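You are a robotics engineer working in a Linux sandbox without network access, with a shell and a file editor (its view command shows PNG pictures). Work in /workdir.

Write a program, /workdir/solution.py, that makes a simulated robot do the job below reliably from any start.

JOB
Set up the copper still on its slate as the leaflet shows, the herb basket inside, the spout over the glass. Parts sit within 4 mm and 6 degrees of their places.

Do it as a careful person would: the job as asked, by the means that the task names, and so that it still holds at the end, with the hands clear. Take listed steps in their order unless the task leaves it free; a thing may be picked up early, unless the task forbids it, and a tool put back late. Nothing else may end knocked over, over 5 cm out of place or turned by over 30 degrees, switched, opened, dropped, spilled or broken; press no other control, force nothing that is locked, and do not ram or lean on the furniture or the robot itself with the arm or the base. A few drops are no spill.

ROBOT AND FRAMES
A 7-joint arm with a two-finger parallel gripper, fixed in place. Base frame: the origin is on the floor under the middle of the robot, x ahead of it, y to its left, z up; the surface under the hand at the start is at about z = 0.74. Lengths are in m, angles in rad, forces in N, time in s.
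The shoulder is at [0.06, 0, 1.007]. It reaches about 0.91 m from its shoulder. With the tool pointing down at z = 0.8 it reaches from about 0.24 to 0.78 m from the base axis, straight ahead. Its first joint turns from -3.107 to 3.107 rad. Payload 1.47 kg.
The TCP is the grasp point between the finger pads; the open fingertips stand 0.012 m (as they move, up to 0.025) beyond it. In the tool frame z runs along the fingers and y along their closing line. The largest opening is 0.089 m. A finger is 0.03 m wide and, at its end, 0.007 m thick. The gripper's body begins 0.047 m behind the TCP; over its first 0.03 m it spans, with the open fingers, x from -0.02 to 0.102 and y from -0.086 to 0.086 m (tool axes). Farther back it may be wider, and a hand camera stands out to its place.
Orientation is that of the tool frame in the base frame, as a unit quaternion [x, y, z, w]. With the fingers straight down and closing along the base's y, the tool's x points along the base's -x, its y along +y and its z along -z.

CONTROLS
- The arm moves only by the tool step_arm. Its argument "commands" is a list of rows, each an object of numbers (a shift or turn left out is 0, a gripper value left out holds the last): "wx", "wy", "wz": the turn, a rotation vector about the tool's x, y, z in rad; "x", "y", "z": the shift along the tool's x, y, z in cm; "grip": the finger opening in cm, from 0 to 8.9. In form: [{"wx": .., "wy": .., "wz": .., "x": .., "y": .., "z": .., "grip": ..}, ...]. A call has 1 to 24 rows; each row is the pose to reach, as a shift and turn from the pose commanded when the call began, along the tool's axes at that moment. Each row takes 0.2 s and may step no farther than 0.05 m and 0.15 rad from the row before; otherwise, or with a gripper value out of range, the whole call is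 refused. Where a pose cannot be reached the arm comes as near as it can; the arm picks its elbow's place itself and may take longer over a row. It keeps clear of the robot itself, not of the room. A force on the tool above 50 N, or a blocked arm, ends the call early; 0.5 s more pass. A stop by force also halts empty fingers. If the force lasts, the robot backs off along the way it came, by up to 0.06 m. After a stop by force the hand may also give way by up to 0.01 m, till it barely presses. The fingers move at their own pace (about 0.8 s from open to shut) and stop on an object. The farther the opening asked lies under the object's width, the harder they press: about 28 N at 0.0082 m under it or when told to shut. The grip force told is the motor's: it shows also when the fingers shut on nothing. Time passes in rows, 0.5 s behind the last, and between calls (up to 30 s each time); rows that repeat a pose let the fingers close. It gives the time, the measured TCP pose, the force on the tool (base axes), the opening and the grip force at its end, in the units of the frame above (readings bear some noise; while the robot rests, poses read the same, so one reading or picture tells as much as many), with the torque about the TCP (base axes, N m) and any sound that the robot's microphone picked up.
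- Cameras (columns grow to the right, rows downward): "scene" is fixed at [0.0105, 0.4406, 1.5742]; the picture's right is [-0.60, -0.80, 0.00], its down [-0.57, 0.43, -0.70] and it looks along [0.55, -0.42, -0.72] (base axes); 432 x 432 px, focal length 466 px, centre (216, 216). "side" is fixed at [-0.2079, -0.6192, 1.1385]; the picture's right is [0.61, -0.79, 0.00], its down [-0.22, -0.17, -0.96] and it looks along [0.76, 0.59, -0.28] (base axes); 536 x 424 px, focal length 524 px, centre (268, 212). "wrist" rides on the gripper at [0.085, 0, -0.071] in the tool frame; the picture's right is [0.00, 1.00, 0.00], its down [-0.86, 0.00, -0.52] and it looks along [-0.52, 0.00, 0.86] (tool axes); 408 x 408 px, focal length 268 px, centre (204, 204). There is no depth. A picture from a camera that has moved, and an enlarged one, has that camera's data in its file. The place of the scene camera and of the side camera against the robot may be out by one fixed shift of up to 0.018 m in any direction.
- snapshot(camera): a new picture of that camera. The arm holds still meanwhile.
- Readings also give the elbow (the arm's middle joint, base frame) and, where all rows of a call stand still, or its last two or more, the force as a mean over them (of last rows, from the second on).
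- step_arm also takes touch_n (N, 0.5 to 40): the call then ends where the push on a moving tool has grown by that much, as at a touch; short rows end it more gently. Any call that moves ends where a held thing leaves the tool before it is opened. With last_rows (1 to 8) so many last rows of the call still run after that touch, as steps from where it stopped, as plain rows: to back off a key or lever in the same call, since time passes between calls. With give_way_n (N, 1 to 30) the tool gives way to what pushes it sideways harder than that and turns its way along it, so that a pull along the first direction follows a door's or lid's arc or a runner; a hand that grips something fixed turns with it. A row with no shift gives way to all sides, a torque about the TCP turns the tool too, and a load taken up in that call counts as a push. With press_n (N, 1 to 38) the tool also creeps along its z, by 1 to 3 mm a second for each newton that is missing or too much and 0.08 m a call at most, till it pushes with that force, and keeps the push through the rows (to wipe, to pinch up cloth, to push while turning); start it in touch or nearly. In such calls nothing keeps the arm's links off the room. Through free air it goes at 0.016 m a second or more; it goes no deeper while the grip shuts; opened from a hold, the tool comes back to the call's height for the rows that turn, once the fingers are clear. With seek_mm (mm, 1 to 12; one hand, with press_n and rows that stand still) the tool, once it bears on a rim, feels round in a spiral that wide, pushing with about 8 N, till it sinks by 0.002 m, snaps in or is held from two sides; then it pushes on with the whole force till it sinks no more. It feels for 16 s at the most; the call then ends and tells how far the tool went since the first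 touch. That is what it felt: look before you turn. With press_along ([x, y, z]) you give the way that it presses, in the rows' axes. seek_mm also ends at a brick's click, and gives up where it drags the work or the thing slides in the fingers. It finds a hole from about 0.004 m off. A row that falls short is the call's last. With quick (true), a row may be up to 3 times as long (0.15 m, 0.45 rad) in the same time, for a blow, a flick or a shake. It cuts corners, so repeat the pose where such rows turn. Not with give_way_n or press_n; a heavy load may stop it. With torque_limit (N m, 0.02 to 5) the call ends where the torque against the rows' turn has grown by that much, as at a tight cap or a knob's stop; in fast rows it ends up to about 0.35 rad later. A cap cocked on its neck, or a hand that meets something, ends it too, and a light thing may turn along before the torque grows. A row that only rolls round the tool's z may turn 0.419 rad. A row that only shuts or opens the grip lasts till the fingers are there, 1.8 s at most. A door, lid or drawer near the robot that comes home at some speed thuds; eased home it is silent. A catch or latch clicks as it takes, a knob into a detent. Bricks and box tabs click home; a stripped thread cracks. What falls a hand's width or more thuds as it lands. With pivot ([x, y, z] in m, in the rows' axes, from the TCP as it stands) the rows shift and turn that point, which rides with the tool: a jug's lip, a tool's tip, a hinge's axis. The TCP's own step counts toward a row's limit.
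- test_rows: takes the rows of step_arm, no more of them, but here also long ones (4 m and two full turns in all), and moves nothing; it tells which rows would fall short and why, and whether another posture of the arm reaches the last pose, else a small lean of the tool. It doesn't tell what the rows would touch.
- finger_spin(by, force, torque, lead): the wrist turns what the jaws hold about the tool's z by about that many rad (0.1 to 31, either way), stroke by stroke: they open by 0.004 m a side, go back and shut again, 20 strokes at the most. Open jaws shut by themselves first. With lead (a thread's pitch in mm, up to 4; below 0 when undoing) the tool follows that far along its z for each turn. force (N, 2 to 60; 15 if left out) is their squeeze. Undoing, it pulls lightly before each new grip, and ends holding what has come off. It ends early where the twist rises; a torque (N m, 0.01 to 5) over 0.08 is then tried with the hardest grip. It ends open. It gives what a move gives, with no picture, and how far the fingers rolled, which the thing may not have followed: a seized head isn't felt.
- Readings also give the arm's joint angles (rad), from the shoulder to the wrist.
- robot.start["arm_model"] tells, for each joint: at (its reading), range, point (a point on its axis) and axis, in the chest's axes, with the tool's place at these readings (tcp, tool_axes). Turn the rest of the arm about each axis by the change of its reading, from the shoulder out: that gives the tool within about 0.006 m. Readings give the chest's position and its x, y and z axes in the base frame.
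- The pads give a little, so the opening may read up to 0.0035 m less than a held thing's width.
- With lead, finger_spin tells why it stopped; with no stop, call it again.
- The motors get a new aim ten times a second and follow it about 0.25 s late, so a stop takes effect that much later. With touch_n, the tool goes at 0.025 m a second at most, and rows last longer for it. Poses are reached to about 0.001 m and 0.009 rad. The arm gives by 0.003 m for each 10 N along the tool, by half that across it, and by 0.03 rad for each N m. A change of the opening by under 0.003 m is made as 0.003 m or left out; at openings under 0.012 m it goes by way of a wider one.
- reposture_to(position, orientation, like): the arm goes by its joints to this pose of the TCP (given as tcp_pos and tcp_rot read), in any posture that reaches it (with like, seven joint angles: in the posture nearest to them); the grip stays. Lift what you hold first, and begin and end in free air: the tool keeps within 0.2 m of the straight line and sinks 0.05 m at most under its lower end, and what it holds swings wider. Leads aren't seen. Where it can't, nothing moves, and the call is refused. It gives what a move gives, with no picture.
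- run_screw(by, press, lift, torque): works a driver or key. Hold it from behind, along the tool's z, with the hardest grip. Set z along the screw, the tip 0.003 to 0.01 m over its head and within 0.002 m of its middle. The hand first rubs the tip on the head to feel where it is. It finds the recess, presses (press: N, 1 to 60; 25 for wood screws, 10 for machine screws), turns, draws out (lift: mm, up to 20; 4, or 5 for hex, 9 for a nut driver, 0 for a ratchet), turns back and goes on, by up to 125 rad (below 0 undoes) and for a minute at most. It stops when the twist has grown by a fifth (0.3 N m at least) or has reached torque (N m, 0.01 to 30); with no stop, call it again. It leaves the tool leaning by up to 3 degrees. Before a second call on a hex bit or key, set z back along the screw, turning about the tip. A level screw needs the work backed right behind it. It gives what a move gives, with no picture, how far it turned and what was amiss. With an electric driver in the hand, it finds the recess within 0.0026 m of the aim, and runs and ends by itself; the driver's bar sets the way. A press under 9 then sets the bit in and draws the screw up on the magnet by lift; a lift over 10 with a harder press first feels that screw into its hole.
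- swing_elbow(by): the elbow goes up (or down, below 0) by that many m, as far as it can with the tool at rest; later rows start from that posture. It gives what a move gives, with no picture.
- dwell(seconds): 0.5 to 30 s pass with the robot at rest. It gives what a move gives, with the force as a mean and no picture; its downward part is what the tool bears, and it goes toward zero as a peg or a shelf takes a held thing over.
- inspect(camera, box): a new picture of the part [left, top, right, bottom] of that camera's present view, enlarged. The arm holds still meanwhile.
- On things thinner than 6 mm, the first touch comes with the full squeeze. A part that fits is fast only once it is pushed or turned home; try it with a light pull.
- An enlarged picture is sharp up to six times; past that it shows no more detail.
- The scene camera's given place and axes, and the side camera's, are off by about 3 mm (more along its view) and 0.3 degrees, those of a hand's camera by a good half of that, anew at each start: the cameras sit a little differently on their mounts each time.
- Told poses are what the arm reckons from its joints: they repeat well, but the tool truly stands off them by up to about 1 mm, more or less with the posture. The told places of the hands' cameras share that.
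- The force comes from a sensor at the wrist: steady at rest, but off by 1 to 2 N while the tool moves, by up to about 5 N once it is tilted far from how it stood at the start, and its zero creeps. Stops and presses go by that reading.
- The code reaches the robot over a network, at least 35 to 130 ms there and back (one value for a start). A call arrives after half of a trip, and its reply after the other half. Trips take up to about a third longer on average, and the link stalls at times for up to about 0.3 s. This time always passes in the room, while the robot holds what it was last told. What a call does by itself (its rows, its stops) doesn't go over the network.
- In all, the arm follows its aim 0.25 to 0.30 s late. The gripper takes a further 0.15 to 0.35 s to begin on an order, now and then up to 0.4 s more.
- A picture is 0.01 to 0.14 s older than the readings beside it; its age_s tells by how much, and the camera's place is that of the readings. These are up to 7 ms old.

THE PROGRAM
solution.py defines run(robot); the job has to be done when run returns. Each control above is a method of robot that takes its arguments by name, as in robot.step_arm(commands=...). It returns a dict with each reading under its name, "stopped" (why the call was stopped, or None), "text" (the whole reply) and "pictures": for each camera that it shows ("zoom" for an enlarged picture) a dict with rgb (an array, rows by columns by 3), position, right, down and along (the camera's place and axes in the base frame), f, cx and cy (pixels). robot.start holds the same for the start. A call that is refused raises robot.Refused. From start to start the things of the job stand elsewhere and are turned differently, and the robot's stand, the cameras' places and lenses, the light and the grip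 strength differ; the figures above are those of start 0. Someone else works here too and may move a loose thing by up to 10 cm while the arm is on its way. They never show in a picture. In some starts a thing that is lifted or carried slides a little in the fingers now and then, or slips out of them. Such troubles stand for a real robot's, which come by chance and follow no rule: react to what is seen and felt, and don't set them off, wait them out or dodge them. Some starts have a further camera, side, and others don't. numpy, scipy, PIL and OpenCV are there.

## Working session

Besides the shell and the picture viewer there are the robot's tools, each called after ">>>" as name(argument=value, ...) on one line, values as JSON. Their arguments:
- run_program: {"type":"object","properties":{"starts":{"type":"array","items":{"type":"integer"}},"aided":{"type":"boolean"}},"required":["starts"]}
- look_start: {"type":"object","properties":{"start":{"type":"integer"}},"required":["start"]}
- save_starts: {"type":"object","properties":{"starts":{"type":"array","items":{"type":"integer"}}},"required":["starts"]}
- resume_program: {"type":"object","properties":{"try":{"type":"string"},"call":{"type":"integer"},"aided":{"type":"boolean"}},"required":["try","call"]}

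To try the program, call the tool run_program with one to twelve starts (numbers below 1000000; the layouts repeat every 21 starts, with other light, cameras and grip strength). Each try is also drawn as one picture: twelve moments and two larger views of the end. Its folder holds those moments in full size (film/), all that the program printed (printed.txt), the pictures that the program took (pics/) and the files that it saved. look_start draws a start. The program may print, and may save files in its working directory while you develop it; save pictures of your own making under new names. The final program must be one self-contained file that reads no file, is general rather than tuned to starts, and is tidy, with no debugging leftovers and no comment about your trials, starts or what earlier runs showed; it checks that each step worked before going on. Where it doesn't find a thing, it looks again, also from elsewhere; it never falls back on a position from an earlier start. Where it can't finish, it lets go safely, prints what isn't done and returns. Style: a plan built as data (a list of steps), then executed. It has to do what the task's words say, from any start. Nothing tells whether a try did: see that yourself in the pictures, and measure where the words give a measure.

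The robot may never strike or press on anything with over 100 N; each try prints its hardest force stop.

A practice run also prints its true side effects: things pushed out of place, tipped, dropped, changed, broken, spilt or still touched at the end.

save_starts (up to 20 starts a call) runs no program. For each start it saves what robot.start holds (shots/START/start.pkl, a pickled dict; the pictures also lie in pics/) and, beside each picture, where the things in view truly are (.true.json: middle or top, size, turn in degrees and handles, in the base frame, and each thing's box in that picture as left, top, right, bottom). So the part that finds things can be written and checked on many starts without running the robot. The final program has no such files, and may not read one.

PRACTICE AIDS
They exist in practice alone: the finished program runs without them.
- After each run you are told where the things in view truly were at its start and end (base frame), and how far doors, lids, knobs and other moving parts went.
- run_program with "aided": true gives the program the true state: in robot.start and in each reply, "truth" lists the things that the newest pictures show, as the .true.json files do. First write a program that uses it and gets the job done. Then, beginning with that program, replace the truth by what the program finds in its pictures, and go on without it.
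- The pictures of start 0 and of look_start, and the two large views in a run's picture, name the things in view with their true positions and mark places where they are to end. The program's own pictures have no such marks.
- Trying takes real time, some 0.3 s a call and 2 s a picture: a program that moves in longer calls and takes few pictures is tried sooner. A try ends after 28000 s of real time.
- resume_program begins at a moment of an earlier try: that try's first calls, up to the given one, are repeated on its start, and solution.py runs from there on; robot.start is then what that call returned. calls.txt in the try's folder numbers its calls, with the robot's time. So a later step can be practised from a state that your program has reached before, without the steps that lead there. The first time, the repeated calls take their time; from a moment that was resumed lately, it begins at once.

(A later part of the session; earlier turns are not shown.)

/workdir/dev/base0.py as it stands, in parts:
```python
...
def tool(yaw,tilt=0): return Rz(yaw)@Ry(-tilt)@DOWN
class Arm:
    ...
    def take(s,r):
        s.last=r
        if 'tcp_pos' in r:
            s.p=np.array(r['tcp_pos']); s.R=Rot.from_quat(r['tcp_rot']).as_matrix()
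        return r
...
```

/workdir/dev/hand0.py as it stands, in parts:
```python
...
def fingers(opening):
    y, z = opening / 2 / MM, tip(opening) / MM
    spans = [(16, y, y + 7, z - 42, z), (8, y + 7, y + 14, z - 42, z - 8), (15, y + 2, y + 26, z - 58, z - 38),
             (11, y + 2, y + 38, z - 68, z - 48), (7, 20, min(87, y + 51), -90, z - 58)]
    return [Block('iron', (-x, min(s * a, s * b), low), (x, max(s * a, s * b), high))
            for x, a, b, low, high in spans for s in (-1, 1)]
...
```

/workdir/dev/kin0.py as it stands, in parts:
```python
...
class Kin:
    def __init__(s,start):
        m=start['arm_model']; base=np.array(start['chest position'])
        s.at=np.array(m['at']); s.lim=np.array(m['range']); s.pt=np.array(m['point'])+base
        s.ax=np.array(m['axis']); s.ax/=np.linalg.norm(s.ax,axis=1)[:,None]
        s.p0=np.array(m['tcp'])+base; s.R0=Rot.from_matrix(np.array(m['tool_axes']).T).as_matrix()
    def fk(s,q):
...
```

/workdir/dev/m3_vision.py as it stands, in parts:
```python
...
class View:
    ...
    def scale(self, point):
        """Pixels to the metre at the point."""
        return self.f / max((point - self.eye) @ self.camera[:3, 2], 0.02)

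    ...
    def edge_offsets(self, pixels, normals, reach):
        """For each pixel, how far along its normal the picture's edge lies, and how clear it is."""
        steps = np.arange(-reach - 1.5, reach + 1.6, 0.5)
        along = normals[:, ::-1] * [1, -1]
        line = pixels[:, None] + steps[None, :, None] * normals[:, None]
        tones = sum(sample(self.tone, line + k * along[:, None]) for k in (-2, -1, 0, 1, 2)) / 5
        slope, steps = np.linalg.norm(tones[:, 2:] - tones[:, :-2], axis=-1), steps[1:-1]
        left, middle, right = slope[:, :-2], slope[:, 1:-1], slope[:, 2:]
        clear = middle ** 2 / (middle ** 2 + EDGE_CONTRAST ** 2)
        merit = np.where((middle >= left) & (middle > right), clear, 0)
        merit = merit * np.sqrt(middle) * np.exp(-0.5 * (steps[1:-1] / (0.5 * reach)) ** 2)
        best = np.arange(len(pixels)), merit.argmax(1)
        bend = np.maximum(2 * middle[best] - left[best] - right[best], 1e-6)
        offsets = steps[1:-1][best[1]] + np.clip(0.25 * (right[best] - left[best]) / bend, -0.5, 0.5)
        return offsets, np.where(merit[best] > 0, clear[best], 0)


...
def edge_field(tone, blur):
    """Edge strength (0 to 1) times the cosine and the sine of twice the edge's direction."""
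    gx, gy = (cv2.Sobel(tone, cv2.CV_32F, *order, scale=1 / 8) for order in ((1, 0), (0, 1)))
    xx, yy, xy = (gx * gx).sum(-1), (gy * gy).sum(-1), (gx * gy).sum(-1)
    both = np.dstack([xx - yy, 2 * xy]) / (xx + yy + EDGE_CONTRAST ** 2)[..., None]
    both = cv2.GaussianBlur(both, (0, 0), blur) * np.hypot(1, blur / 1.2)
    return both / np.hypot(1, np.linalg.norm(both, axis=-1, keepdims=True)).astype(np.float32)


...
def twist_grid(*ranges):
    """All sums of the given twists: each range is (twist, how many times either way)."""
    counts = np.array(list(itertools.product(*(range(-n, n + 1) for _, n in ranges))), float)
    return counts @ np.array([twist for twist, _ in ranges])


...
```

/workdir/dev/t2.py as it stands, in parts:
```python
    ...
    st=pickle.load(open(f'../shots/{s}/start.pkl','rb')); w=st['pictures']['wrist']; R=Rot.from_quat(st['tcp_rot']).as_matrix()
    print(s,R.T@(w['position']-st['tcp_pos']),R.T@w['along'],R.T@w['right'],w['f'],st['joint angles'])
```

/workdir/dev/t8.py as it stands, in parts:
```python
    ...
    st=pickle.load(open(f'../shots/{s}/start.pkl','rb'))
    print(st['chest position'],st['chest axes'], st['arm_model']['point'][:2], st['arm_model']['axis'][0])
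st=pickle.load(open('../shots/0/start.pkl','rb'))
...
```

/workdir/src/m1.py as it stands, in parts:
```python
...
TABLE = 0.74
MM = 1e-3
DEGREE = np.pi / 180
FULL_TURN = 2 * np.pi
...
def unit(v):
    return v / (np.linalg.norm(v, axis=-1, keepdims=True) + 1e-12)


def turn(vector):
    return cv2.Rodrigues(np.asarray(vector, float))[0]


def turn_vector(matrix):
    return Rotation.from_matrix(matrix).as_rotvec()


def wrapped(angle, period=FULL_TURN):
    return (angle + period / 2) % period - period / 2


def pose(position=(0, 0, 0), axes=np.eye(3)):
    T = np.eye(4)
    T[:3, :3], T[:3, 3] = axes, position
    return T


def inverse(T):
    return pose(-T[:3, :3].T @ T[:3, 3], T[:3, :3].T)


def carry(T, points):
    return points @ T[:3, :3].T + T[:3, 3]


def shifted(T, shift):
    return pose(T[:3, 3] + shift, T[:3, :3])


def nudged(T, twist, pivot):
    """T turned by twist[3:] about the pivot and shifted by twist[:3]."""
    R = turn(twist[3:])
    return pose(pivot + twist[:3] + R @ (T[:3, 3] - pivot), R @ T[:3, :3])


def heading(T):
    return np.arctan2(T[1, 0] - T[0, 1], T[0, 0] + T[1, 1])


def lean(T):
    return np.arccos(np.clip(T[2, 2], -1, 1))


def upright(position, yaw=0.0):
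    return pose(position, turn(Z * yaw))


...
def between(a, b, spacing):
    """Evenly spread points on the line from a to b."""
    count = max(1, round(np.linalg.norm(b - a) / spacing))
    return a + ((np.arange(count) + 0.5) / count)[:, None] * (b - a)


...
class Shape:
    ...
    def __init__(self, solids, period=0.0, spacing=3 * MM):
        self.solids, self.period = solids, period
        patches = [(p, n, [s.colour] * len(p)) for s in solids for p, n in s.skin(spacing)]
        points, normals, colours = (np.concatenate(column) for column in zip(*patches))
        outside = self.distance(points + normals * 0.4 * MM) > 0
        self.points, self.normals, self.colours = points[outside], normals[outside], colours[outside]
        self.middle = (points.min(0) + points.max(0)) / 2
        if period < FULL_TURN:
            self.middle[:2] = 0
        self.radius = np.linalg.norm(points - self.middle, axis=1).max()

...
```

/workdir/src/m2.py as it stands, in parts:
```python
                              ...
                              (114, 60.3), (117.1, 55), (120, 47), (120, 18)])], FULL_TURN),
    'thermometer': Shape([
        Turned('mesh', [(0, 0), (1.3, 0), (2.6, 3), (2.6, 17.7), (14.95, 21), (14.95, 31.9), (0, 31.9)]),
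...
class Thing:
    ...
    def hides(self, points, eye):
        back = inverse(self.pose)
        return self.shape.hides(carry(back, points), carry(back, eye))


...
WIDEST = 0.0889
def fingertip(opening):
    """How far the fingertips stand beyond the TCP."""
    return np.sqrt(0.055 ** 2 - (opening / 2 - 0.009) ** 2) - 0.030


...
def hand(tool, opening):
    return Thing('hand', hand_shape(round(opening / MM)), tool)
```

```bash
df -h /workdir | tail -1; free -g | head -2; ls /workdir/runs/007_start0 /workdir/runs/007_start0/pics | head -30; cat /workdir/runs/006_start0/calls.txt | head -8; cd /workdir/src; cat > m3.py <<'EOF'
from m2 import *
# ---------------------------------------------------------------- the arm

SHOULDER = np.array([0.06, 0, 0])
HAND_DOWN = np.diag([1.0, -1, -1])
MOST_TWIST = 160 * DEGREE


class Mishap(Exception):
    """Something went wrong that another go may mend."""


def station(tool):
    """Bearing, radius and height of the tool, its twist against the bearing, and its tilt (x, y)."""
    x, y, z = tool[:3, 3] - SHOULDER
    bearing, axes = np.arctan2(y, x), tool[:3, :3] @ HAND_DOWN
    tilt = turn_vector(turn(-Z * heading(axes)) @ axes)[:2]
    return np.array([bearing, np.hypot(x, y), z, wrapped(heading(axes) - bearing), *tilt])


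def tool_at(bearing, radius, height, twist=0.0, tilt_x=0.0, tilt_y=0.0):
    return pose(SHOULDER + [radius * np.cos(bearing), radius * np.sin(bearing), height],
                turn(Z * (bearing + twist)) @ turn([tilt_x, tilt_y, 0]) @ HAND_DOWN)


def apart(a, b):
    """Distance and angle between two poses."""
    return np.linalg.norm(b[:3, 3] - a[:3, 3]), np.linalg.norm(turn_vector(b[:3, :3] @ a[:3, :3].T))


def line(a, b, pace):
    """Poses on the straight way from a to b."""
    twist = np.r_[b[:3, 3] - a[:3, 3], turn_vector(b[:3, :3] @ a[:3, :3].T)]
    distance, angle = apart(a, b)
    count = int(max(distance / pace, angle / 0.06)) + 1
    return [nudged(a, twist * k / count, a[:3, 3]) for k in range(1, count + 1)]


def arc(a, b, pace):
    """Poses on the way round the shoulder between two stations."""
    change = abs(b - a)
    distance = np.linalg.norm(change[:3] * [max(a[1], b[1]), 1, 1])
    angle = np.hypot(b[0] + b[3] - a[0] - a[3], np.linalg.norm(change[4:]))
    count = int(max(distance / pace, angle / 0.12)) + 1
    return [tool_at(*(a + (b - a) * k / count)) for k in range(1, count + 1)]


def backed(tool, distance):
    return shifted(tool, -tool[:3, 2] * distance)


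class Arm:
    """Moves the robot, keeps its latest readings and tells which poses it can take."""

    def __init__(self, robot):
        self.robot = robot
        model, chest = robot.start['arm_model'], np.array(robot.start['chest position'])
        self.model_joints = np.array(model['at'])
        self.model_pivots = np.array(model['point']) + chest
        self.model_axes = unit(np.array(model['axis']))
        self.model_tool = pose(np.array(model['tcp']) + chest,
                               Rotation.from_matrix(np.array(model['tool_axes']).T).as_matrix())
        self.lowest, self.highest = (np.array(model['range']) + [0.1, -0.1]).T
        self.lowest[3] = 0.68  # keeps the elbow short of straight
        self.note(robot.start)

    def note(self, reply):
        self.tool = pose(reply['tcp_pos'], Rotation.from_quat(reply['tcp_rot']).as_matrix())
        self.joints = np.array(reply['joint angles'])
        self.opening = reply['width']
        self.force = np.array(reply['wrist_force'])
        return reply.get('stopped')

    def forward(self, joints):
        """The tool's pose, and a point and the direction of each joint's axis."""
        motion, pivots, axes = np.eye(4), [], []
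        for pivot, axis, angle in zip(self.model_pivots, self.model_axes, joints - self.model_joints):
            pivots.append(carry(motion, pivot))
            axes.append(motion[:3, :3] @ axis)
            R = turn(axis * angle)
            motion = motion @ pose(pivot - R @ pivot, R)
        return motion @ self.model_tool, np.array(pivots), np.array(axes)

    def solve(self, tool):
        """Joint angles with the elbow up that reach the pose, or None."""
        bearing, _, _, twist, _, _ = station(tool)
        if abs(twist) > MOST_TWIST:
            return None
        joints = np.array([bearing, 0.3, 0, 1.6, 0, 1.3, -twist])
        ease = np.array([1, 1, 0.3, 1, 1, 1, 1])
        for _ in range(25):
            now, pivots, axes = self.forward(joints)
            miss = np.r_[tool[:3, 3] - now[:3, 3], 0.3 * turn_vector(tool[:3, :3] @ now[:3, :3].T)]
            if np.linalg.norm(miss) < 0.5 * MM:
                return joints
            J = np.vstack([np.cross(axes, now[:3, 3] - pivots).T, 0.3 * axes.T]) * ease
            change = ease * (J.T @ np.linalg.solve(J @ J.T + 1e-4 * np.eye(6), miss))
            joints = np.clip(joints + change * min(1, 0.5 / abs(change).max()), self.lowest, self.highest)
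        return None

    def follow(self, poses, **options):
        """Goes through the poses; tells why it stopped short, if it did."""
        for first in range(0, len(poses), 24):
            rows = []
            for target in poses[first:first + 24]:
                step = inverse(self.tool) @ target
                values = np.r_[step[:3, 3] * 100, turn_vector(step[:3, :3])]
                rows.append(dict(zip(('x', 'y', 'z', 'wx', 'wy', 'wz'), values.tolist())))
            stopped = self.note(self.robot.step_arm(commands=rows, **options))
            if stopped:
                return stopped
            if apart(self.tool, target)[0] > 8 * MM:
                return 'the arm fell short of its aim'
        return None

    def move(self, poses, **options):
        stopped = self.follow(poses, **options)
        if stopped:
            raise Mishap(stopped)

    def settle(self, target):
        """Makes up the small miss that a move leaves."""
        for _ in range(3):
            distance, angle = apart(self.tool, target)
            if distance > 0.2 * MM or angle > 0.003:
                self.move(line(self.tool, target, 5 * MM))

    def reposture(self, target):
        self.note(self.robot.reposture_to(
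            position=target[:3, 3].tolist(), like=self.solve(target).tolist(),
            orientation=Rotation.from_matrix(target[:3, :3]).as_quat().tolist()))

    def set_opening(self, opening):
        self.note(self.robot.step_arm(commands=[{'grip': float(np.clip(opening, 0, WIDEST)) * 100}]))

    def resting_force(self):
        reply = self.robot.dwell(seconds=0.5)
        self.note(reply)
        return np.array(reply['mean force'])
EOF
cat > m4.py <<'EOF'
from m3 import *
# ---------------------------------------------------------------- measuring in pictures

EDGE_CONTRAST = 0.03
EDGE_NOISE = 0.6 * MM
REACHES = np.array([2.0, 1.3, 0.8, 0.5, 0.5]) * MM


def sample(image, pixels):
    pixels = pixels.astype(np.float32)
    return cv2.remap(image, pixels[..., 0], pixels[..., 1], cv2.INTER_LINEAR)


class View:
    """A picture of the hand's camera, with the things that may stand in its way."""

    def __init__(self, picture, camera, screens):
        self.rgb = np.asarray(picture['rgb'], np.float32)
        self.camera, self.screens = camera, screens
        self.f = picture['f']
        self.centre = np.array([picture['cx'], picture['cy']]) - 0.5
        self.size = np.array(self.rgb.shape[1::-1])
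        self.tone = cv2.GaussianBlur(np.log(self.rgb + 25), (0, 0), 0.7)
        self.edge_fields = {}

    @property
    def eye(self):
        return self.camera[:3, 3]

    def project(self, points):
        local = (points - self.eye) @ self.camera[:3, :3]
        return self.centre + self.f * local[..., :2] / np.maximum(local[..., 2:], 1e-3)

    def scale(self, point):
        """Pixels to the metre at the point."""
        return self.f / max((point - self.eye) @ self.camera[:3, 2], 0.02)

    def shows(self, thing, points):
        """Which of a thing's points lie in the picture, hidden by no other thing."""
        pixels = self.project(points)
        shown = ((pixels > 4) & (pixels < self.size - 5)).all(1)
        for screen in self.screens:
            if screen.name != thing.name and shown.any():
                shown[shown] = ~screen.hides(points[shown], self.eye)
        return shown

    def edges(self, thing, spacing):
        """The thing's edges as they should show: points, their pixels and the normals there."""
        points, directions = thing.shape.edges(carry(inverse(thing.pose), self.eye), spacing)
        points, directions = carry(thing.pose, points), directions @ thing.pose[:3, :3].T
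        shown = self.shows(thing, points)
        points, directions = points[shown], directions[shown]
        pixels = self.project(points)
        along = unit(self.project(points + directions * 0.1 * MM) - pixels)
        return points, pixels, along[:, ::-1] * [1, -1]

    def edge_field(self, blur):
        """Edge strength (0 to 1) times the cosine and the sine of twice the edge's direction."""
        blur = round(max(blur, 0.5) * 2) / 2
        if blur not in self.edge_fields:
            gx, gy = (cv2.Sobel(self.tone, cv2.CV_32F, *order, scale=1 / 8) for order in ((1, 0), (0, 1)))
            xx, yy, xy = (gx * gx).sum(-1), (gy * gy).sum(-1), (gx * gy).sum(-1)
            both = np.dstack([xx - yy, 2 * xy]) / (xx + yy + EDGE_CONTRAST ** 2)[..., None]
            both = cv2.GaussianBlur(both, (0, 0), blur) * np.hypot(1, blur / 1.2)
            both /= np.hypot(1, np.linalg.norm(both, axis=-1, keepdims=True))
            self.edge_fields[blur] = both.astype(np.float32)
        return self.edge_fields[blur]

    def edge_offsets(self, pixels, normals, reach):
        """For each pixel, how far along its normal the picture's edge lies, and how clear it is."""
        steps = np.arange(-reach - 1.5, reach + 1.6, 0.5)
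        along = normals[:, ::-1] * [1, -1]
        across = pixels[:, None] + steps[None, :, None] * normals[:, None]
        tones = sum(sample(self.tone, across + k * along[:, None]) for k in (-2, -1, 0, 1, 2)) / 5
        slope, steps = np.linalg.norm(tones[:, 2:] - tones[:, :-2], axis=-1), steps[2:-2]
        left, middle, right = slope[:, :-2], slope[:, 1:-1], slope[:, 2:]
        clear = middle ** 2 / (middle ** 2 + EDGE_CONTRAST ** 2)
        merit = np.where((middle >= left) & (middle > right), clear, 0)
        merit = merit * np.sqrt(middle) * np.exp(-0.5 * (steps / (0.5 * reach)) ** 2)
        best = np.arange(len(pixels)), merit.argmax(1)
        bend = np.maximum(2 * middle[best] - left[best] - right[best], 1e-6)
        offsets = steps[best[1]] + np.clip(0.25 * (right[best] - left[best]) / bend, -0.5, 0.5)
        return offsets, np.where(merit[best] > 0, clear[best], 0)

    def edge_terms(self, thing, pivot, reach):
        """Linear terms of a fit: rows by twist about the pivot, misses (in metres) and weights."""
        scale = self.scale(thing.middle)
        points, pixels, normals = self.edges(thing, np.clip(8 / scale, 1 * MM, 6 * MM))
        if not len(points):
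            return np.zeros((0, 6)), np.zeros(0), np.zeros(0)
        reach = max(reach * scale, 2.0)
        offsets, clear = self.edge_offsets(pixels, normals, reach)
        moves = [self.project(points + axis * 1e-5) - pixels for axis in (X, Y, Z)]
        pull = np.stack([(move * normals).sum(1) for move in moves], 1) / (1e-5 * scale)
        weights = clear * np.maximum(1 - (offsets / reach) ** 2, 0) ** 2
        return np.c_[pull, np.cross(points - pivot, pull)], offsets / scale, weights


# A twist is a shift and a turn (six numbers); a motion is the matrix that moves a pose by it.

def shift_by(vector):
    return np.r_[vector, 0, 0, 0]


def turn_by(vector):
    return np.r_[0, 0, 0, vector]


def motion_of(twist, pivot):
    return nudged(np.eye(4), twist, pivot)


def twist_grid(*ranges):
    """All sums of the given twists: each range is (twist, how many times either way)."""
    counts = np.array(list(itertools.product(*(range(-n, n + 1) for _, n in ranges))), float)
    return counts @ np.array([twist for twist, _ in ranges])


def search(things, views, twists, pivot, grain):
    """Of the twists, the one that lays the things' edges best on those of the views, as a motion."""
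    turns = Rotation.from_rotvec(twists[:, 3:]).as_matrix()
    total = np.zeros(len(twists))
    for view, thing in itertools.product(views, things):
        points, _, normals = view.edges(thing, thing.shape.radius / 12)
        if len(points):
            moved = (points - pivot) @ turns.transpose(0, 2, 1) + pivot + twists[:, None, :3]
            seen = sample(view.edge_field(0.6 * grain * view.scale(pivot)), view.project(moved))
            doubled = np.c_[normals[:, 0] ** 2 - normals[:, 1] ** 2, 2 * normals[:, 0] * normals[:, 1]]
            total += (seen * doubled).sum((1, 2))
    return motion_of(twists[total.argmax()], pivot)


def least_squares(rows, misses, weights, amounts):
    """Improves the amounts, each of which is likely to lie within 1 of zero."""
    weighted = rows.T * weights / EDGE_NOISE ** 2
    return amounts + np.linalg.solve(weighted @ rows + np.eye(len(amounts)), weighted @ misses - amounts)


def refine(things, views, freedom, pivot, start=np.eye(4)):
    """Fits the things as one body. freedom lists twists, each as large as that error is likely.

    Gives their motion and the share of their edges that the pictures confirm."""
    freedom, amounts, motion = np.array(freedom), np.zeros(len(freedom)), start
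    pivot = carry(start, pivot)
    for reach in REACHES:
        terms = [view.edge_terms(thing.moved(motion), pivot, reach) for view in views for thing in things]
        rows, misses, weights = (np.concatenate(column) for column in zip(*terms))
        if len(weights) < 15:
            return start, 0.0
        amounts = least_squares(rows @ freedom.T, misses, weights, amounts)
        motion = motion_of(amounts @ freedom, pivot) @ start
    return motion, weights.mean()


def on_table(shift, angle):
    """The freedom of something that stands on a level surface."""
    return [shift_by(X * shift), shift_by(Y * shift), turn_by(Z * angle), shift_by(Z * 0.15 * MM)]


def calibrate(slate, views):
    """Fits the slate and the camera's error on its mount to views from several sides."""
    own = np.array(on_table(5 * MM, 2 * DEGREE)[:3])
    spread = np.repeat([2 * MM, 0.2 * DEGREE], 3)
    amounts, cameras, pivot = np.zeros(9), [view.camera for view in views], slate.middle
    error, fitted = np.eye(4), slate
    for reach in np.r_[5 * MM, 4 * MM, 3 * MM, REACHES]:
        terms = []
        for view, camera in zip(views, cameras):
            view.camera = camera @ error
            rows, misses, weights = view.edge_terms(fitted, view.eye, reach)
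            by_mount = -np.c_[rows[:, :3] @ camera[:3, :3], rows[:, 3:] @ camera[:3, :3]] * spread
            rows[:, 3:] += np.cross(view.eye - pivot, rows[:, :3])
            terms.append((np.c_[rows @ own.T, by_mount], misses, weights))
        rows, misses, weights = (np.concatenate(column) for column in zip(*terms))
        amounts = least_squares(rows, misses, weights, amounts)
        fitted = slate.moved(motion_of(amounts[:3] @ own, pivot))
        error = motion_of(amounts[3:] * spread, np.zeros(3))
    return fitted.pose, error, weights.mean()
EOF
```

```text
/dev/vda        252G  1.6G   80G   2% /
               total        used        free      shared  buff/cache   available
Mem:               3           0           3           0           0           3
/workdir/runs/007_start0:
calls.txt
film
film.png
log.pkl
pics
printed.txt
solution.py

/workdir/runs/007_start0/pics:
000_scene.json
000_scene.png
000_side.json
000_side.png
000_wrist.json
000_wrist.png
005_zoom.json
005_zoom.png
006_wrist.json
006_wrist.png
009_zoom.json
009_zoom.png
010_wrist.json
010_wrist.png
014_zoom.json
014_zoom.png
015_wrist.json
015_wrist.png
020_zoom.json
020_zoom.png
1 1.6 s reposture_to
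2 2.9 s reposture_to
3 4.0 s dwell
4 4.0 s snapshot
5 4.1 s inspect
6 4.2 s inspect
7 4.2 s inspect
8 6.5 s reposture_to
```

```bash
cd /workdir/src; python - <<'EOF'
s=open('m1.py').read()
s=s.replace("""        self.middle = (points.min(0) + points.max(0)) / 2
""","""        self.low, self.high = points.min(0), points.max(0)
        self.middle = (self.low + self.high) / 2
""")
open('m1.py','w').write(s)
EOF
cat > m5.py <<'EOF'
from m4 import *
# ---------------------------------------------------------------- planning grasps and ways

FAR = 50 * MM
HOVER = 70 * MM
LIFT = 25 * MM
TIGHTEST = 1.5 * MM


class Grip:
    """A round stretch of a part for the fingers: its width, points (x, z) on its axis, best first."""

    def __init__(self, width, points, axis=(0, 1)):
        self.width = width * MM
        self.points = np.insert(np.array(points, float), 1, 0, axis=1) * MM
        self.axis = unit(np.insert(np.array(axis, float), 1, 0))
        self.opening = min(self.width + 12 * MM, WIDEST)

    def grasps(self, part):
        """Tool poses that take the part here, each with the rank of its point."""
        axis = part.pose[:3, :3] @ self.axis
        across = unit(np.cross(axis, Z if abs(axis[2]) < 0.99 else X))
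        for azimuth, tilt in itertools.product(range(0, 360, 15), range(-45, 46, 15)):
            y = turn(axis * azimuth * DEGREE) @ across
            if abs(y[2]) < 0.55:
                z = turn(y * tilt * DEGREE) @ unit(y * y[2] - Z)
                x = np.cross(y, z)
                # The axis crosses the pads near the corner that leads along it.
                on_pad = x * 20 * MM * (axis @ x) * (axis @ z)
                on_pad += z * (fingertip(self.width) - 10 * MM * (axis @ x) ** 2)
                for rank, point in enumerate(carry(part.pose, self.points)):
                    yield pose(point - on_pad, np.c_[x, y, z]), rank


GRIPS = {
    'burner': Grip(39.7, [(0, 10), (0, 13)]),
    'glass': Grip(40.3, [(0, 28), (0, 33)]),
    'trivet': Grip(84.3, [(0, 41), (0, 46)]),
    'boiler': Grip(50, [(0, 68), (0, 71), (0, 74)]),
    'basket': Grip(12, [(0, 41), (0, 44), (0, 47)]),
    'dome': Grip(19, [(0, 57), (0, 60), (0, 63)]),
    'pot': Grip(56.3, [(0, 55), (0, 62)]),
    'pipe': Grip(10, [(60, 75.2), (54, 76.4), (70, 73.3)], axis=(54, -10.65)),
    'thermometer': Grip(29.7, [(0, 21), (0, 25)]),
}


def gap(body, things, least=FAR):
    """The distance from the body to the nearest of the things, if it is less than least."""
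    for thing in things:
        if np.linalg.norm(thing.middle - body.middle) < thing.shape.radius + body.shape.radius + least:
            points = carry(inverse(body.pose) @ thing.pose, thing.shape.points)
            points = points[((points > body.shape.low - least) & (points < body.shape.high + least)).all(1)]
            least = body.shape.distance(points).min(initial=least)
    return least


def effort(tool):
    """How awkward a pose is for the arm."""
    *_, twist, tilt_x, tilt_y = station(tool)
    return (np.hypot(tilt_x, tilt_y) / (20 * DEGREE)) ** 2 + (twist / (110 * DEGREE)) ** 2


def crowding(room):
    return 6 * MM / room if room > TIGHTEST else np.inf


def alike(shape, T):
    """The poses in which the shape looks as it does at T."""
    return [T @ upright((0, 0, 0), yaw) for yaw in np.arange(0, FULL_TURN - 1e-6, shape.period or 15 * DEGREE)]


def nearest_alike(part, goal):
    """The pose that looks like the goal and asks the least turn of the part."""
    yaw = heading(inverse(goal) @ part.pose)
    return goal @ upright((0, 0, 0), yaw - wrapped(yaw, part.shape.period) if part.shape.period else yaw)


class Planner:
    """Finds grasps and ways that the arm can reach and that keep clear of the known things."""

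    def __init__(self, arm, things):
        self.arm, self.things = arm, things

    def others(self, name):
        return [thing for thing in self.things.values() if thing.name != name]

    def room(self, tools, opening, things, load=None):
        """The least gap that hand, forearm and load (in the tool's frame) leave; below 0 if out of reach."""
        least = FAR
        for tool in tools:
            joints = self.arm.solve(tool)
            if joints is None or least < 0:
                return -1.0
            bodies = [hand(tool, opening), Thing('camera', CAMERA_SHAPE, tool)]
            for body in bodies + ([load.moved(tool)] if load else []):
                least = gap(body, things, min(least, body.points[:, 2].min() - TABLE))
            elbow, _, wrist, flange = self.arm.forward(joints)[1][3:]
            forearm = np.r_[between(elbow, wrist, 0.03), between(wrist, flange, 0.03)]
            least = min([least] + [thing.distance(forearm).min() - 0.06 for thing in things])
        return least

    def station_room(self, part, tool, rise):
        """The room to come with open fingers, shut them at the tool's pose and rise with the part."""
        grip, others = GRIPS[part.name], self.others(part.name)
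        shut = self.room([tool, shifted(tool, Z * rise)], grip.width, others)
        if shut < TIGHTEST:
            return shut
        return min(shut, self.room([backed(tool, d) for d in np.linspace(0, HOVER, 5)], grip.opening, others))

    @staticmethod
    def fits(part, tool):
        """Whether the hand meets the part with its pads alone."""
        grip = GRIPS[part.name]
        return gap(hand(tool, grip.width + 2 * MM), [part]) > 0.3 * MM and all(
            gap(hand(backed(tool, d), grip.opening), [part]) > TIGHTEST for d in np.linspace(0, HOVER, 8))

    def grasp(self, part, goals, depth):
        """The best grasp (the tool in the part's frame) that takes the part to one of the goals.

        Gives it with that goal, or None if there is no such grasp."""
        best, least = None, np.inf
        options = [(effort(tool) + 0.3 * rank, tool) for tool, rank in GRIPS[part.name].grasps(part)]
        for cost, tool in sorted(options, key=lambda option: option[0]):
            if cost >= least:
                break
            if self.arm.solve(tool) is None or not self.fits(part, tool):
                continue
            cost += crowding(self.station_room(part, tool, LIFT))
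            grasp = inverse(part.pose) @ tool
            for goal in sorted(goals, key=lambda goal: effort(goal @ grasp)):
                total = cost + effort(goal @ grasp)
                if total >= least:
                    break
                total += crowding(self.station_room(part, goal @ grasp, depth + LIFT))
                if total < least:
                    best, least = (grasp, goal), total - 0.3
        return best

    def raised(self, place, height):
        """The station at that height, drawn in till the arm reaches it."""
        place = np.r_[place[:2], height, place[3:]]
        while place[1] > 0.4 and self.arm.solve(tool_at(*place)) is None:
            place[1] -= 0.01
        return place

    def way(self, target, opening, load=None):
        """Poses that go up, over everything with room to spare, and down to the target."""
        things = self.others(load.name if load else None)
        pace, spare = (25 * MM, 20 * MM) if load else (40 * MM, 40 * MM)
        start, end = station(self.arm.tool), station(target)
        for height in np.arange(max(start[2], end[2]), 1.25, 0.015):
            up, over = self.raised(start, height), self.raised(end, height)
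            rise, cross, sink = arc(start, up, pace), arc(up, over, pace), arc(over, end, pace)
            if (self.room(rise[-1:] + cross, opening, things, load) > spare
                    and self.room(rise + sink, opening, things, load) > TIGHTEST):
                return rise + rise[-1:] + cross + cross[-1:] + sink
        raise Mishap('there is no free way')

    def viewpoints(self, point, distance, mount, twists):
        """For each twist of the hand, a free pose from which the camera looks at the point."""
        bearing = np.arctan2(point[1], point[0] - SHOULDER[0])
        sight = carry(mount, Z * distance)
        for twist in twists:
            for tilt in np.array([0, 15, 30, 45]) * DEGREE:
                axes = turn(Z * bearing) @ turn(-Y * tilt) @ turn(Z * twist) @ HAND_DOWN
                tool = pose(point - axes @ sight, axes)
                if self.room([tool], WIDEST, self.others(None)) > 30 * MM:
                    yield tool
                    break
EOF
cat > m7.py <<'EOF'
from m6 import *
# ---------------------------------------------------------------- the job

@dataclass
class Step:
    """A part and its seat. Each joint is (what bears it, a point of that, the part's point that rests there)."""
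    part: str
    task: str
    joints: list
    depth: float


ORIGIN = (0, 0, 0)
PLAN = [
    Step('burner', 'burner in the big ring', [('slate', (-80, 0, 18), ORIGIN)], 6 * MM),
    Step('glass', 'glass in the end ring', [('slate', (106, 0, 18), ORIGIN)], 6 * MM),
    Step('trivet', 'trivet in its three sockets', [('slate', (-80, 0, 18), ORIGIN)], 11 * MM),
    Step('boiler', 'boiler on the trivet', [('trivet', (0, 0, 56), (0, 0, 9))], 9 * MM),
    Step('basket', 'herb basket in the boiler', [('boiler', (0, 0, 78), (0, 0, 34))], 34 * MM),
    Step('dome', 'dome on the boiler', [('boiler', (0, 0, 66), ORIGIN)], 33 * MM),
    Step('pot', 'cooling pot in its stand, spout over the glass', [('slate', (40, 0, 71), ORIGIN)], 6 * MM),
    Step('pipe', 'pipe in dome and pot', [('dome', (0, 0, 72), (0, 0, 51)), ('pot', (0, 0, 95), (120, 0, 14))],
         14 * MM),
    Step('thermometer', 'thermometer in the pipe', [('pipe', (0, 0, 93), (0, 0, 18))], 18 * MM),
]

CONFIRMED = 0.4
GOES = 5


class Job:
    def __init__(self, robot):
        self.robot = robot
        self.arm = Arm(robot)
        self.things = {}
        self.planner = Planner(self.arm, self.things)
        self.built = ['slate']
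        self.load = None
        lens = robot.start['pictures']['wrist']
        axes = Rotation.from_matrix(np.c_[lens['right'], lens['down'], lens['along']]).as_matrix()
        self.mount = inverse(self.arm.tool) @ pose(lens['position'], axes)
        self.lens = lens

    # ---- looking

    def look(self, things=(), margin=0.0):
        """A new view, enlarged round the things if any are given."""
        self.arm.resting_force()
        tool = self.arm.tool
        if self.load:
            self.things[self.load.name] = self.load.moved(tool)
        camera, screens = tool @ self.mount, [hand(tool, self.arm.opening), *self.things.values()]
        if not things:
            return View(self.robot.snapshot(camera='wrist')['pictures']['wrist'], camera, screens)
        whole = View(self.lens, camera, screens)
        pixels = np.concatenate([whole.project(self.things[name].points) for name in things])
        low, high = np.clip([pixels.min(0), pixels.max(0)], 0, whole.size)
        side = (high - low).max() + 2 * margin * whole.scale(self.things[things[0]].middle)
        side = int(np.clip(side, whole.size.min() / 6, whole.size.min()))
        left, top = np.clip((low + high - side) / 2, 0, whole.size - side).astype(int).tolist()
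        reply = self.robot.inspect(camera='wrist', box=[left, top, left + side, top + side])
        return View(reply['pictures']['zoom'], camera, screens)

    def shift(self, names, motion):
        for name in names:
            self.things[name].pose = motion @ self.things[name].pose

    def measure(self, names, view, span):
        """Refits things that stand together, sought within the span; tells whether they showed."""
        things = [self.things[name] for name in names]
        shape, pivot = things[0].shape, things[0].middle if len(names) > 1 else things[0].pose[:3, 3]
        grain = span / 8
        turns = round(min(span, 0.2 * shape.radius) / grain) if shape.period else 0
        twists = twist_grid((shift_by(X * grain), 8), (shift_by(Y * grain), 8),
                            (turn_by(Z * grain / shape.radius), turns))
        start = search(things, [view], twists, pivot, grain)
        motion, share = refine(things, [view], on_table(3 * MM, 3 * DEGREE), pivot, start)
        trace('measure', names, view, motion, share, self)
        if share > CONFIRMED:
            self.shift(names, motion)
        return share > CONFIRMED

    def survey(self):
        views = []
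        bearings = np.linspace(-60, 60, 6) * DEGREE
        stops = [tool_at(bearing, 0.52, 1.1, tilt_y=-31 * DEGREE) for bearing in bearings]
        if self.arm.tool[1, 3] > 0:
            stops.reverse()
        self.arm.set_opening(WIDEST)
        self.arm.reposture(stops[0])
        for stop in stops:
            self.arm.move(arc(station(self.arm.tool), station(stop), 40 * MM))
            views.append(self.look())
        self.things.update(find_all(views, self))

    def calibrate(self):
        slate, views = self.things['slate'], []
        twists = np.array([-110, -40, 40, 110]) * DEGREE
        for tool in self.planner.viewpoints(slate.middle, 0.3, self.mount, twists):
            self.travel(tool, WIDEST)
            views.append(self.look(['slate'], 10 * MM))
            self.measure(['slate'], views[-1], 10 * MM)
        slate.pose, error, share = calibrate(slate, views)
        self.mount = self.mount @ error
        trace('calibrate', ['slate'], views[-1], error, share, self)

    # ---- handling

    def travel(self, target, opening=None):
        if self.load:
            self.arm.move(self.planner.way(target, self.arm.opening, self.load))
        else:
            self.arm.move(self.planner.way(target, max(opening, self.arm.opening)))
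            if abs(opening - self.arm.opening) > 2 * MM:
                self.arm.set_opening(opening)

    def goal(self, step):
        """The part's pose on its seat, from where its bearers stand now."""
        seats = np.array([carry(self.things[name].pose, np.array(at) * MM) for name, at, _ in step.joints])
        own = np.mean([point for _, _, point in step.joints], axis=0) * MM
        span = seats[-1] - seats[0]
        yaw = np.arctan2(span[1], span[0]) if len(seats) > 1 else heading(self.things['slate'].pose)
        return upright(seats.mean(0) - turn(Z * yaw) @ own, yaw)

    def pick(self, step):
        name, grip = step.part, GRIPS[step.part]
        for _ in range(GOES):
            part = self.things[name]
            grasp, goal = self.planner.grasp(part, alike(part.shape, self.goal(step)), step.depth)
            self.travel(backed(part.pose @ grasp, HOVER), grip.opening)
            before = part.pose
            if not self.measure([name], self.look([name], 15 * MM), 12 * MM):
                self.find_again(name)
            elif apart(before, part.pose)[0] < 6 * MM:
                break
        tool = part.pose @ grasp
        self.arm.move(line(self.arm.tool, backed(tool, HOVER - 10 * MM), 10 * MM))
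        self.arm.move(line(self.arm.tool, tool, 5 * MM), touch_n=5)
        self.arm.settle(tool)
        self.arm.set_opening(grip.width - 12 * MM)
        trace('gripped', [name], None, None, self.arm.opening, self)
        if abs(self.arm.opening - grip.width) > 3.5 * MM:
            raise Mishap(f'the fingers missed the {name}')
        self.load = part.moved(inverse(self.arm.tool))
        self.arm.move(line(self.arm.tool, shifted(self.arm.tool, Z * LIFT), 8 * MM))
        self.check_load()
        return goal

    def check_load(self):
        """Measures how the part lies in the fingers."""
        name, grip = self.load.name, GRIPS[self.load.name]
        view = self.look([name], 8 * MM)
        if self.arm.opening < grip.width - 4 * MM:
            raise Mishap(f'the {name} slipped out')
        part = self.things[name]
        x, y, z = self.arm.tool[:3, :3].T
        pivot, axis = carry(part.pose, grip.points[0]), part.pose[:3, :3] @ grip.axis
        freedom = [shift_by(x * 2 * MM), shift_by(z * 2 * MM), shift_by(y * 0.3 * MM), turn_by(y * 2 * DEGREE),
                   turn_by(axis * 2 * DEGREE), turn_by(np.cross(axis, y) * 0.3 * DEGREE)]
        twists = twist_grid((shift_by(x * MM), 7), (shift_by(z * 1.5 * MM), 7), (turn_by(y * 2 * DEGREE), 6))
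        starts = np.eye(4), search([part], [view], twists, pivot, MM)
        motion, share = max((refine([part], [view], freedom, pivot, start) for start in starts),
                            key=lambda fit: fit[1])
        trace('load', [name], view, motion, share, self)
        self.shift([name], motion)
        self.load = part.moved(inverse(self.arm.tool))

    def aim(self, step, height):
        """The tool's pose that holds the load that high over its seat."""
        goal = nearest_alike(self.load.moved(self.arm.tool), self.goal(step))
        return shifted(goal, Z * height) @ inverse(self.load.pose)

    def place(self, step, goal):
        self.travel(shifted(goal, Z * (step.depth + LIFT)) @ inverse(self.load.pose))
        self.check_load()
        self.measure(self.built, self.look(self.built), 6 * MM)
        self.arm.move(line(self.arm.tool, self.aim(step, step.depth + 4 * MM), 8 * MM))
        self.check_load()
        self.arm.settle(self.aim(step, step.depth + 4 * MM))
        before = self.arm.resting_force()
        stopped = self.arm.follow(line(self.arm.tool, self.aim(step, -6 * MM), 1 * MM), touch_n=4)
        force = self.arm.resting_force() - before
        trace('lowered', [step.part], None, force, (self.arm.tool[2, 3] - self.aim(step, 0)[2, 3]) / MM, self)
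        self.things[step.part] = self.load.moved(self.arm.tool)
        self.load = None
        self.arm.set_opening(GRIPS[step.part].opening)
        self.arm.move(line(self.arm.tool, backed(self.arm.tool, HOVER), 10 * MM))
        part = self.things[step.part]
        part.pose = nearest_alike(part, self.goal(step))
        self.measure([step.part], self.look([step.part], 8 * MM), 5 * MM)
        self.built.append(step.part)

    def find_again(self, name):
        self.things.update(find_all(None, self))


def run(robot):
    job = Job(robot)
    job.survey()
    job.calibrate()
    for step in PLAN:
        job.place(step, job.pick(step))
    job.travel(tool_at(0, 0.4, 1.12), WIDEST)
    job.look()
EOF
cat > m6.py <<'EOF'
from m5 import *
# ---------------------------------------------------------------- finding things
EOF
cat > tail.py <<'EOF'

# ======== development only
import pickle as _pickle, time as _time, traceback as _tb
np.set_printoptions(precision=2, suppress=True, linewidth=170)
_NAMES = {'burner': 'spirit burner', 'glass': 'collecting glass', 'trivet': 'iron trivet', 'boiler': 'copper boiler', 'basket': 'herb basket', 'dome': 'onion dome', 'pot': 'cooling pot', 'pipe': 'swan neck pipe', 'thermometer': 'thermometer', 'slate': 'slate still base', 'holder': 'pipe holder', 'leaflet': 'copper still leaflet'}
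_LOG = []; _TRUTH = {}; _TRACE = []
def _true_pose(name, t):
    s = SHAPES[name]; R = turn(Z * t['yaw'] * DEGREE); c = np.array(t['centre'])
    off = {'pot': (.018, 0), 'pipe': (.06, 0), 'holder': (.085, 0), 'trivet': (0, .0033)}.get(name, (0, 0))
    p = c - R @ np.r_[off, 0]; p[2] = t['foot_top_z'][0]
    return pose(p, R)
class _Rec:
    def __init__(s, robot):
        s.r = robot; s.start = robot.start; s.Refused = robot.Refused; s.keep('start', {}, robot.start)
    def keep(s, name, kw, rep):
        for t in rep.get('truth') or []: _TRUTH[t['name']] = t
        rep = dict(rep)
        if rep.get('pictures'): rep['pictures'] = {k: {**v, 'rgb': cv2.imencode('.png', np.asarray(v['rgb'], np.uint8))[1]} for k, v in rep['pictures'].items()}
        _LOG.append((name, kw, rep))
        if rep.get('stopped') and 'touch_n' not in kw: print('   STOP', len(_LOG) - 1, name, rep['stopped'])
        if 'sound' in rep.get('text', '').lower(): print('   SOUND', len(_LOG) - 1, [l for l in rep['text'].split('\n') if 'sound' in l.lower()])
    def __getattr__(s, name):
        def call(**kw):
            rep = getattr(s.r, name)(**kw); s.keep(name, kw, rep); return rep
        return call
def trace(what, names, view, motion, share, job):
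    th = job.things[names[0]]; out = ''
    if what in ('measure', 'load'):
        new = motion @ th.pose; R = job.arm.tool[:3, :3] if what == 'load' else np.eye(3)
        out = 'd %s r %s' % ((new[:3, 3] - th.pose[:3, 3]) @ R / MM, turn_vector(motion[:3, :3]) @ R / DEGREE)
        t = _TRUTH.get(_NAMES[names[0]])
        if t: T = _true_pose(names[0], t); out += ' err %s yaw %.1f tilt %.1f/%s' % ((new[:3, 3] - T[:3, 3]) / MM, wrapped(heading(new) - heading(T), th.shape.period or 1e-9) / DEGREE, lean(new) / DEGREE, t['tilt'])
    elif what == 'calibrate': out = '%s %s' % (motion[:3, 3] / MM, turn_vector(motion[:3, :3]) / DEGREE)
    elif what == 'gripped': share *= 1000; out = 'station %s' % (station(job.arm.tool) / [DEGREE, 1, 1, DEGREE, DEGREE, DEGREE])
    elif motion is not None: out = str(motion)
    print('%3d %-9s %-12s %.2f %s' % (len(_LOG) - 1, what, names[0] + '+' * (len(names) > 1), share, out))
    if view is not None: _TRACE.append(dict(call=len(_LOG) - 1, what=what, names=list(names), camera=view.camera, motion=motion, share=share, poses={k: v.pose.copy() for k, v in job.things.items()}, tool=job.arm.tool, opening=job.arm.opening))
if 'find_all' not in globals():
    def find_all(views, job):
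        if views is None: job.look()
        out = {k: Thing(k, SHAPES[k], _true_pose(k, _TRUTH[v])) for k, v in _NAMES.items() if v in _TRUTH and k not in job.built[1:]}
        print('missing', set(_NAMES) - set(out))
        if 'leaflet' not in out and 'leaflet' not in job.things: out['leaflet'] = Thing('leaflet', SHAPES['leaflet'], upright((.86, 0, TABLE), -np.pi / 2))
        return out
_run = run
def run(robot):
    t0 = _time.process_time()
    try: _run(_Rec(robot))
    except Exception: print(_tb.format_exc())
    finally:
        print('calls', len(_LOG), 'cpu %.0f' % (_time.process_time() - t0), 'sim %.0f' % max(r[2].get('time', 0) for r in _LOG))
        _pickle.dump(dict(log=_LOG, trace=_TRACE), open('log.pkl', 'wb'))
EOF
cat > build.py <<'EOF'
import re,sys,glob
final='final' in sys.argv
parts=[]
for f in sorted(glob.glob('/workdir/src/m[0-9].py')):
    s=open(f).read()
    s=re.sub(r'^from m\d import \*\n','',s)
    parts.append(s.rstrip()+'\n')
s='\n\n'.join(parts)
if final: s=re.sub(r'^ *trace\(.*\n','',s,flags=re.M)
else: s+=open('/workdir/src/tail.py').read()
open('/workdir/solution.py','w').write(s)
print(len(s.split('\n')),'lines')
EOF
python build.py; cat > t_plan.py <<'EOF'
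import sys,pickle,time,glob,json; sys.path.insert(0,'/workdir')
import solution as S; from solution import *
class R: pass
for s in map(int,sys.argv[1:]):
    r=R(); r.start=pickle.load(open(f'../shots/{s}/start.pkl','rb')); job=Job(r)
    seen={}
    for f in glob.glob(f'../shots/{s}/pics/*.true.json'):
        for t in json.load(open(f))['things']: seen[t['name']]=t
    job.things.update({k:Thing(k,SHAPES[k],S._true_pose(k,seen[v])) for k,v in S._NAMES.items() if v in seen})
    if 'slate' not in job.things: continue
    print('start',s)
    for step in PLAN:
        t=time.time(); p=job.things[step.part]; g=job.planner.grasp(p,alike(p.shape,job.goal(step)),step.depth)
        D=[DEGREE,1,1,DEGREE,DEGREE,DEGREE]
        if g is None: print(step.part,'NONE',p.pose[:3,3],time.time()-t)
        else: print('%-12s'%step.part,station(p.pose@g[0])/D,station(g[1]@g[0])/D,'%.1f %.1f  %.1fs'%(job.planner.station_room(p,p.pose@g[0],LIFT)/MM,job.planner.station_room(p,g[1]@g[0],LIFT)/MM,time.time()-t))
        p.pose=job.goal(step)
EOF
python t_plan.py 0 1 17
```

```text
1136 lines
start 0
burner       [-3.88  0.62  0.78  3.88  0.    0.  ] [ 9.27  0.5   0.79 14.73  0.    0.  ] 9.9 6.6  7.0s
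glass        [ 3.08  0.59  0.79 -3.08  0.    0.  ] [-12.21   0.5    0.81 -53.79   0.     0.  ] 25.7 10.3  1.8s
trivet       [ 28.79   0.55   0.79 -28.79   0.     0.  ] [  9.27   0.5    0.81 -10.27   0.     0.  ] 40.9 27.5  0.1s
boiler       [ 26.56   0.73   0.83   3.44   0.   -15.  ] [  9.27   0.5    0.9    2.73   0.   -15.  ] 50.0 50.0  0.9s
basket       [16.13  0.65  0.81 -1.13  0.    0.  ] [9.27 0.5  0.91 5.73 0.   0.  ] 41.0 7.0  3.1s
dome         [-45.     0.56   0.82  -0.     0.     0.  ] [ 9.27  0.5   0.95 -0.27  0.    0.  ] 50.0 25.0  0.2s
pot          [  1.24   0.31   0.82 -31.24   0.     0.  ] [-4.67  0.49  0.89 71.67  0.    0.  ] 50.0 24.6  1.0s
pipe         [-16.5    0.68   0.85 -70.5    0.     0.  ] [  2.78   0.49   0.98 -92.78   0.     0.  ] 33.4 35.0  0.2s
thermometer  [-35.87   0.66   0.79  50.87   0.     0.  ] [   9.27    0.5     1.01 -110.27    0.      0.  ] 21.0 9.2  1.9s
start 1
burner       [-25.64   0.36   0.78  -4.36   0.     0.  ] [ 3.5   0.49  0.79 14.5   0.    0.  ] 13.0 6.0  7.8s
glass        [-21.16   0.82   0.79   6.16   0.   -30.  ] [-17.33   0.51   0.81 -68.67   0.   -30.  ] 22.1 9.2  2.1s
trivet       [ 21.8    0.49   0.79 -51.8    0.     0.  ] [ 3.5   0.49  0.81 -8.5   0.    0.  ] 40.9 27.2  0.1s
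boiler       [15.08  0.64  0.83 -0.08  0.    0.  ] [3.5  0.49 0.9  6.5  0.   0.  ] 50.0 50.0  0.1s
basket       [ 32.97   0.72   0.81  -2.97   0.   -15.  ] [  3.52   0.49   0.92  -5.52  -0.   -15.  ] 40.5 6.6  4.0s
dome         [-40.16   0.83   0.82  -4.84   0.   -45.  ] [  3.39   0.48   0.96   7.61  -0.   -45.  ] 50.0 23.3  2.3s
pot          [-8.39  0.65  0.82 -6.61  0.    0.  ] [-10.41   0.5    0.89  15.41   0.     0.  ] 50.0 14.2  0.5s
pipe         [-27.42   0.66   0.85 -69.58   0.     0.  ] [ -3.06   0.49   0.98 -86.94   0.     0.  ] 50.0 35.0  0.2s
thermometer  [-44.17   0.59   0.79 -45.83   0.     0.  ] [  3.5    0.49   1.01 101.5    0.     0.  ] 21.0 9.2  1.8s
start 17
burner       [8.8  0.63 0.78 6.2  0.   0.  ] [14.86  0.51  0.79  8.14  0.    0.  ] 13.0 6.6  7.4s
glass        [-15.08   0.71   0.79   0.08   0.     0.  ] [ -6.52   0.49   0.81 -63.48   0.     0.  ] 20.9 12.0  2.2s
trivet       [44.74  0.42  0.8   0.26  0.   15.  ] [14.73  0.51  0.82 53.27  0.   15.  ] 42.4 31.4  0.4s
boiler       [ 35.91   0.8    0.84  -5.91   0.   -30.  ] [ 14.86   0.5    0.9    0.14   0.   -30.  ] 50.0 50.0  1.7s
basket       [17.39  0.64  0.81 -2.39  0.    0.  ] [14.86  0.51  0.91  7.14  0.    0.  ] 41.0 7.0  3.1s
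dome         [ 6.66  0.28  0.82 -6.66  0.    0.  ] [14.86  0.51  0.95  6.14  0.    0.  ] 50.0 25.0  0.2s
pot          [-13.59   0.79   0.82  43.59   0.   -30.  ] [  1.39   0.49   0.89 -69.39  -0.   -30.  ] 49.1 13.6  2.0s
pipe         [-18.18   0.63   0.85 -89.82   0.     0.  ] [  8.56   0.5    0.98 -98.56   0.     0.  ] 33.2 35.0  0.4s
thermometer  [-34.7    0.66   0.79   4.7    0.     0.  ] [14.86  0.51  1.01 26.14  0.    0.  ] 21.0 9.2  0.7s
```

```bash
cd /workdir/src; python - <<'EOF'
s=open('m5.py').read()
s=s.replace("across = unit(np.cross(axis, Z if abs(axis[2]) < 0.99 else X))","across = unit(np.cross(axis, Z)) if abs(axis[2]) < 0.99 else part.pose[:3, 1]")
open('m5.py','w').write(s)
EOF
python build.py
```

```text
1136 lines
```

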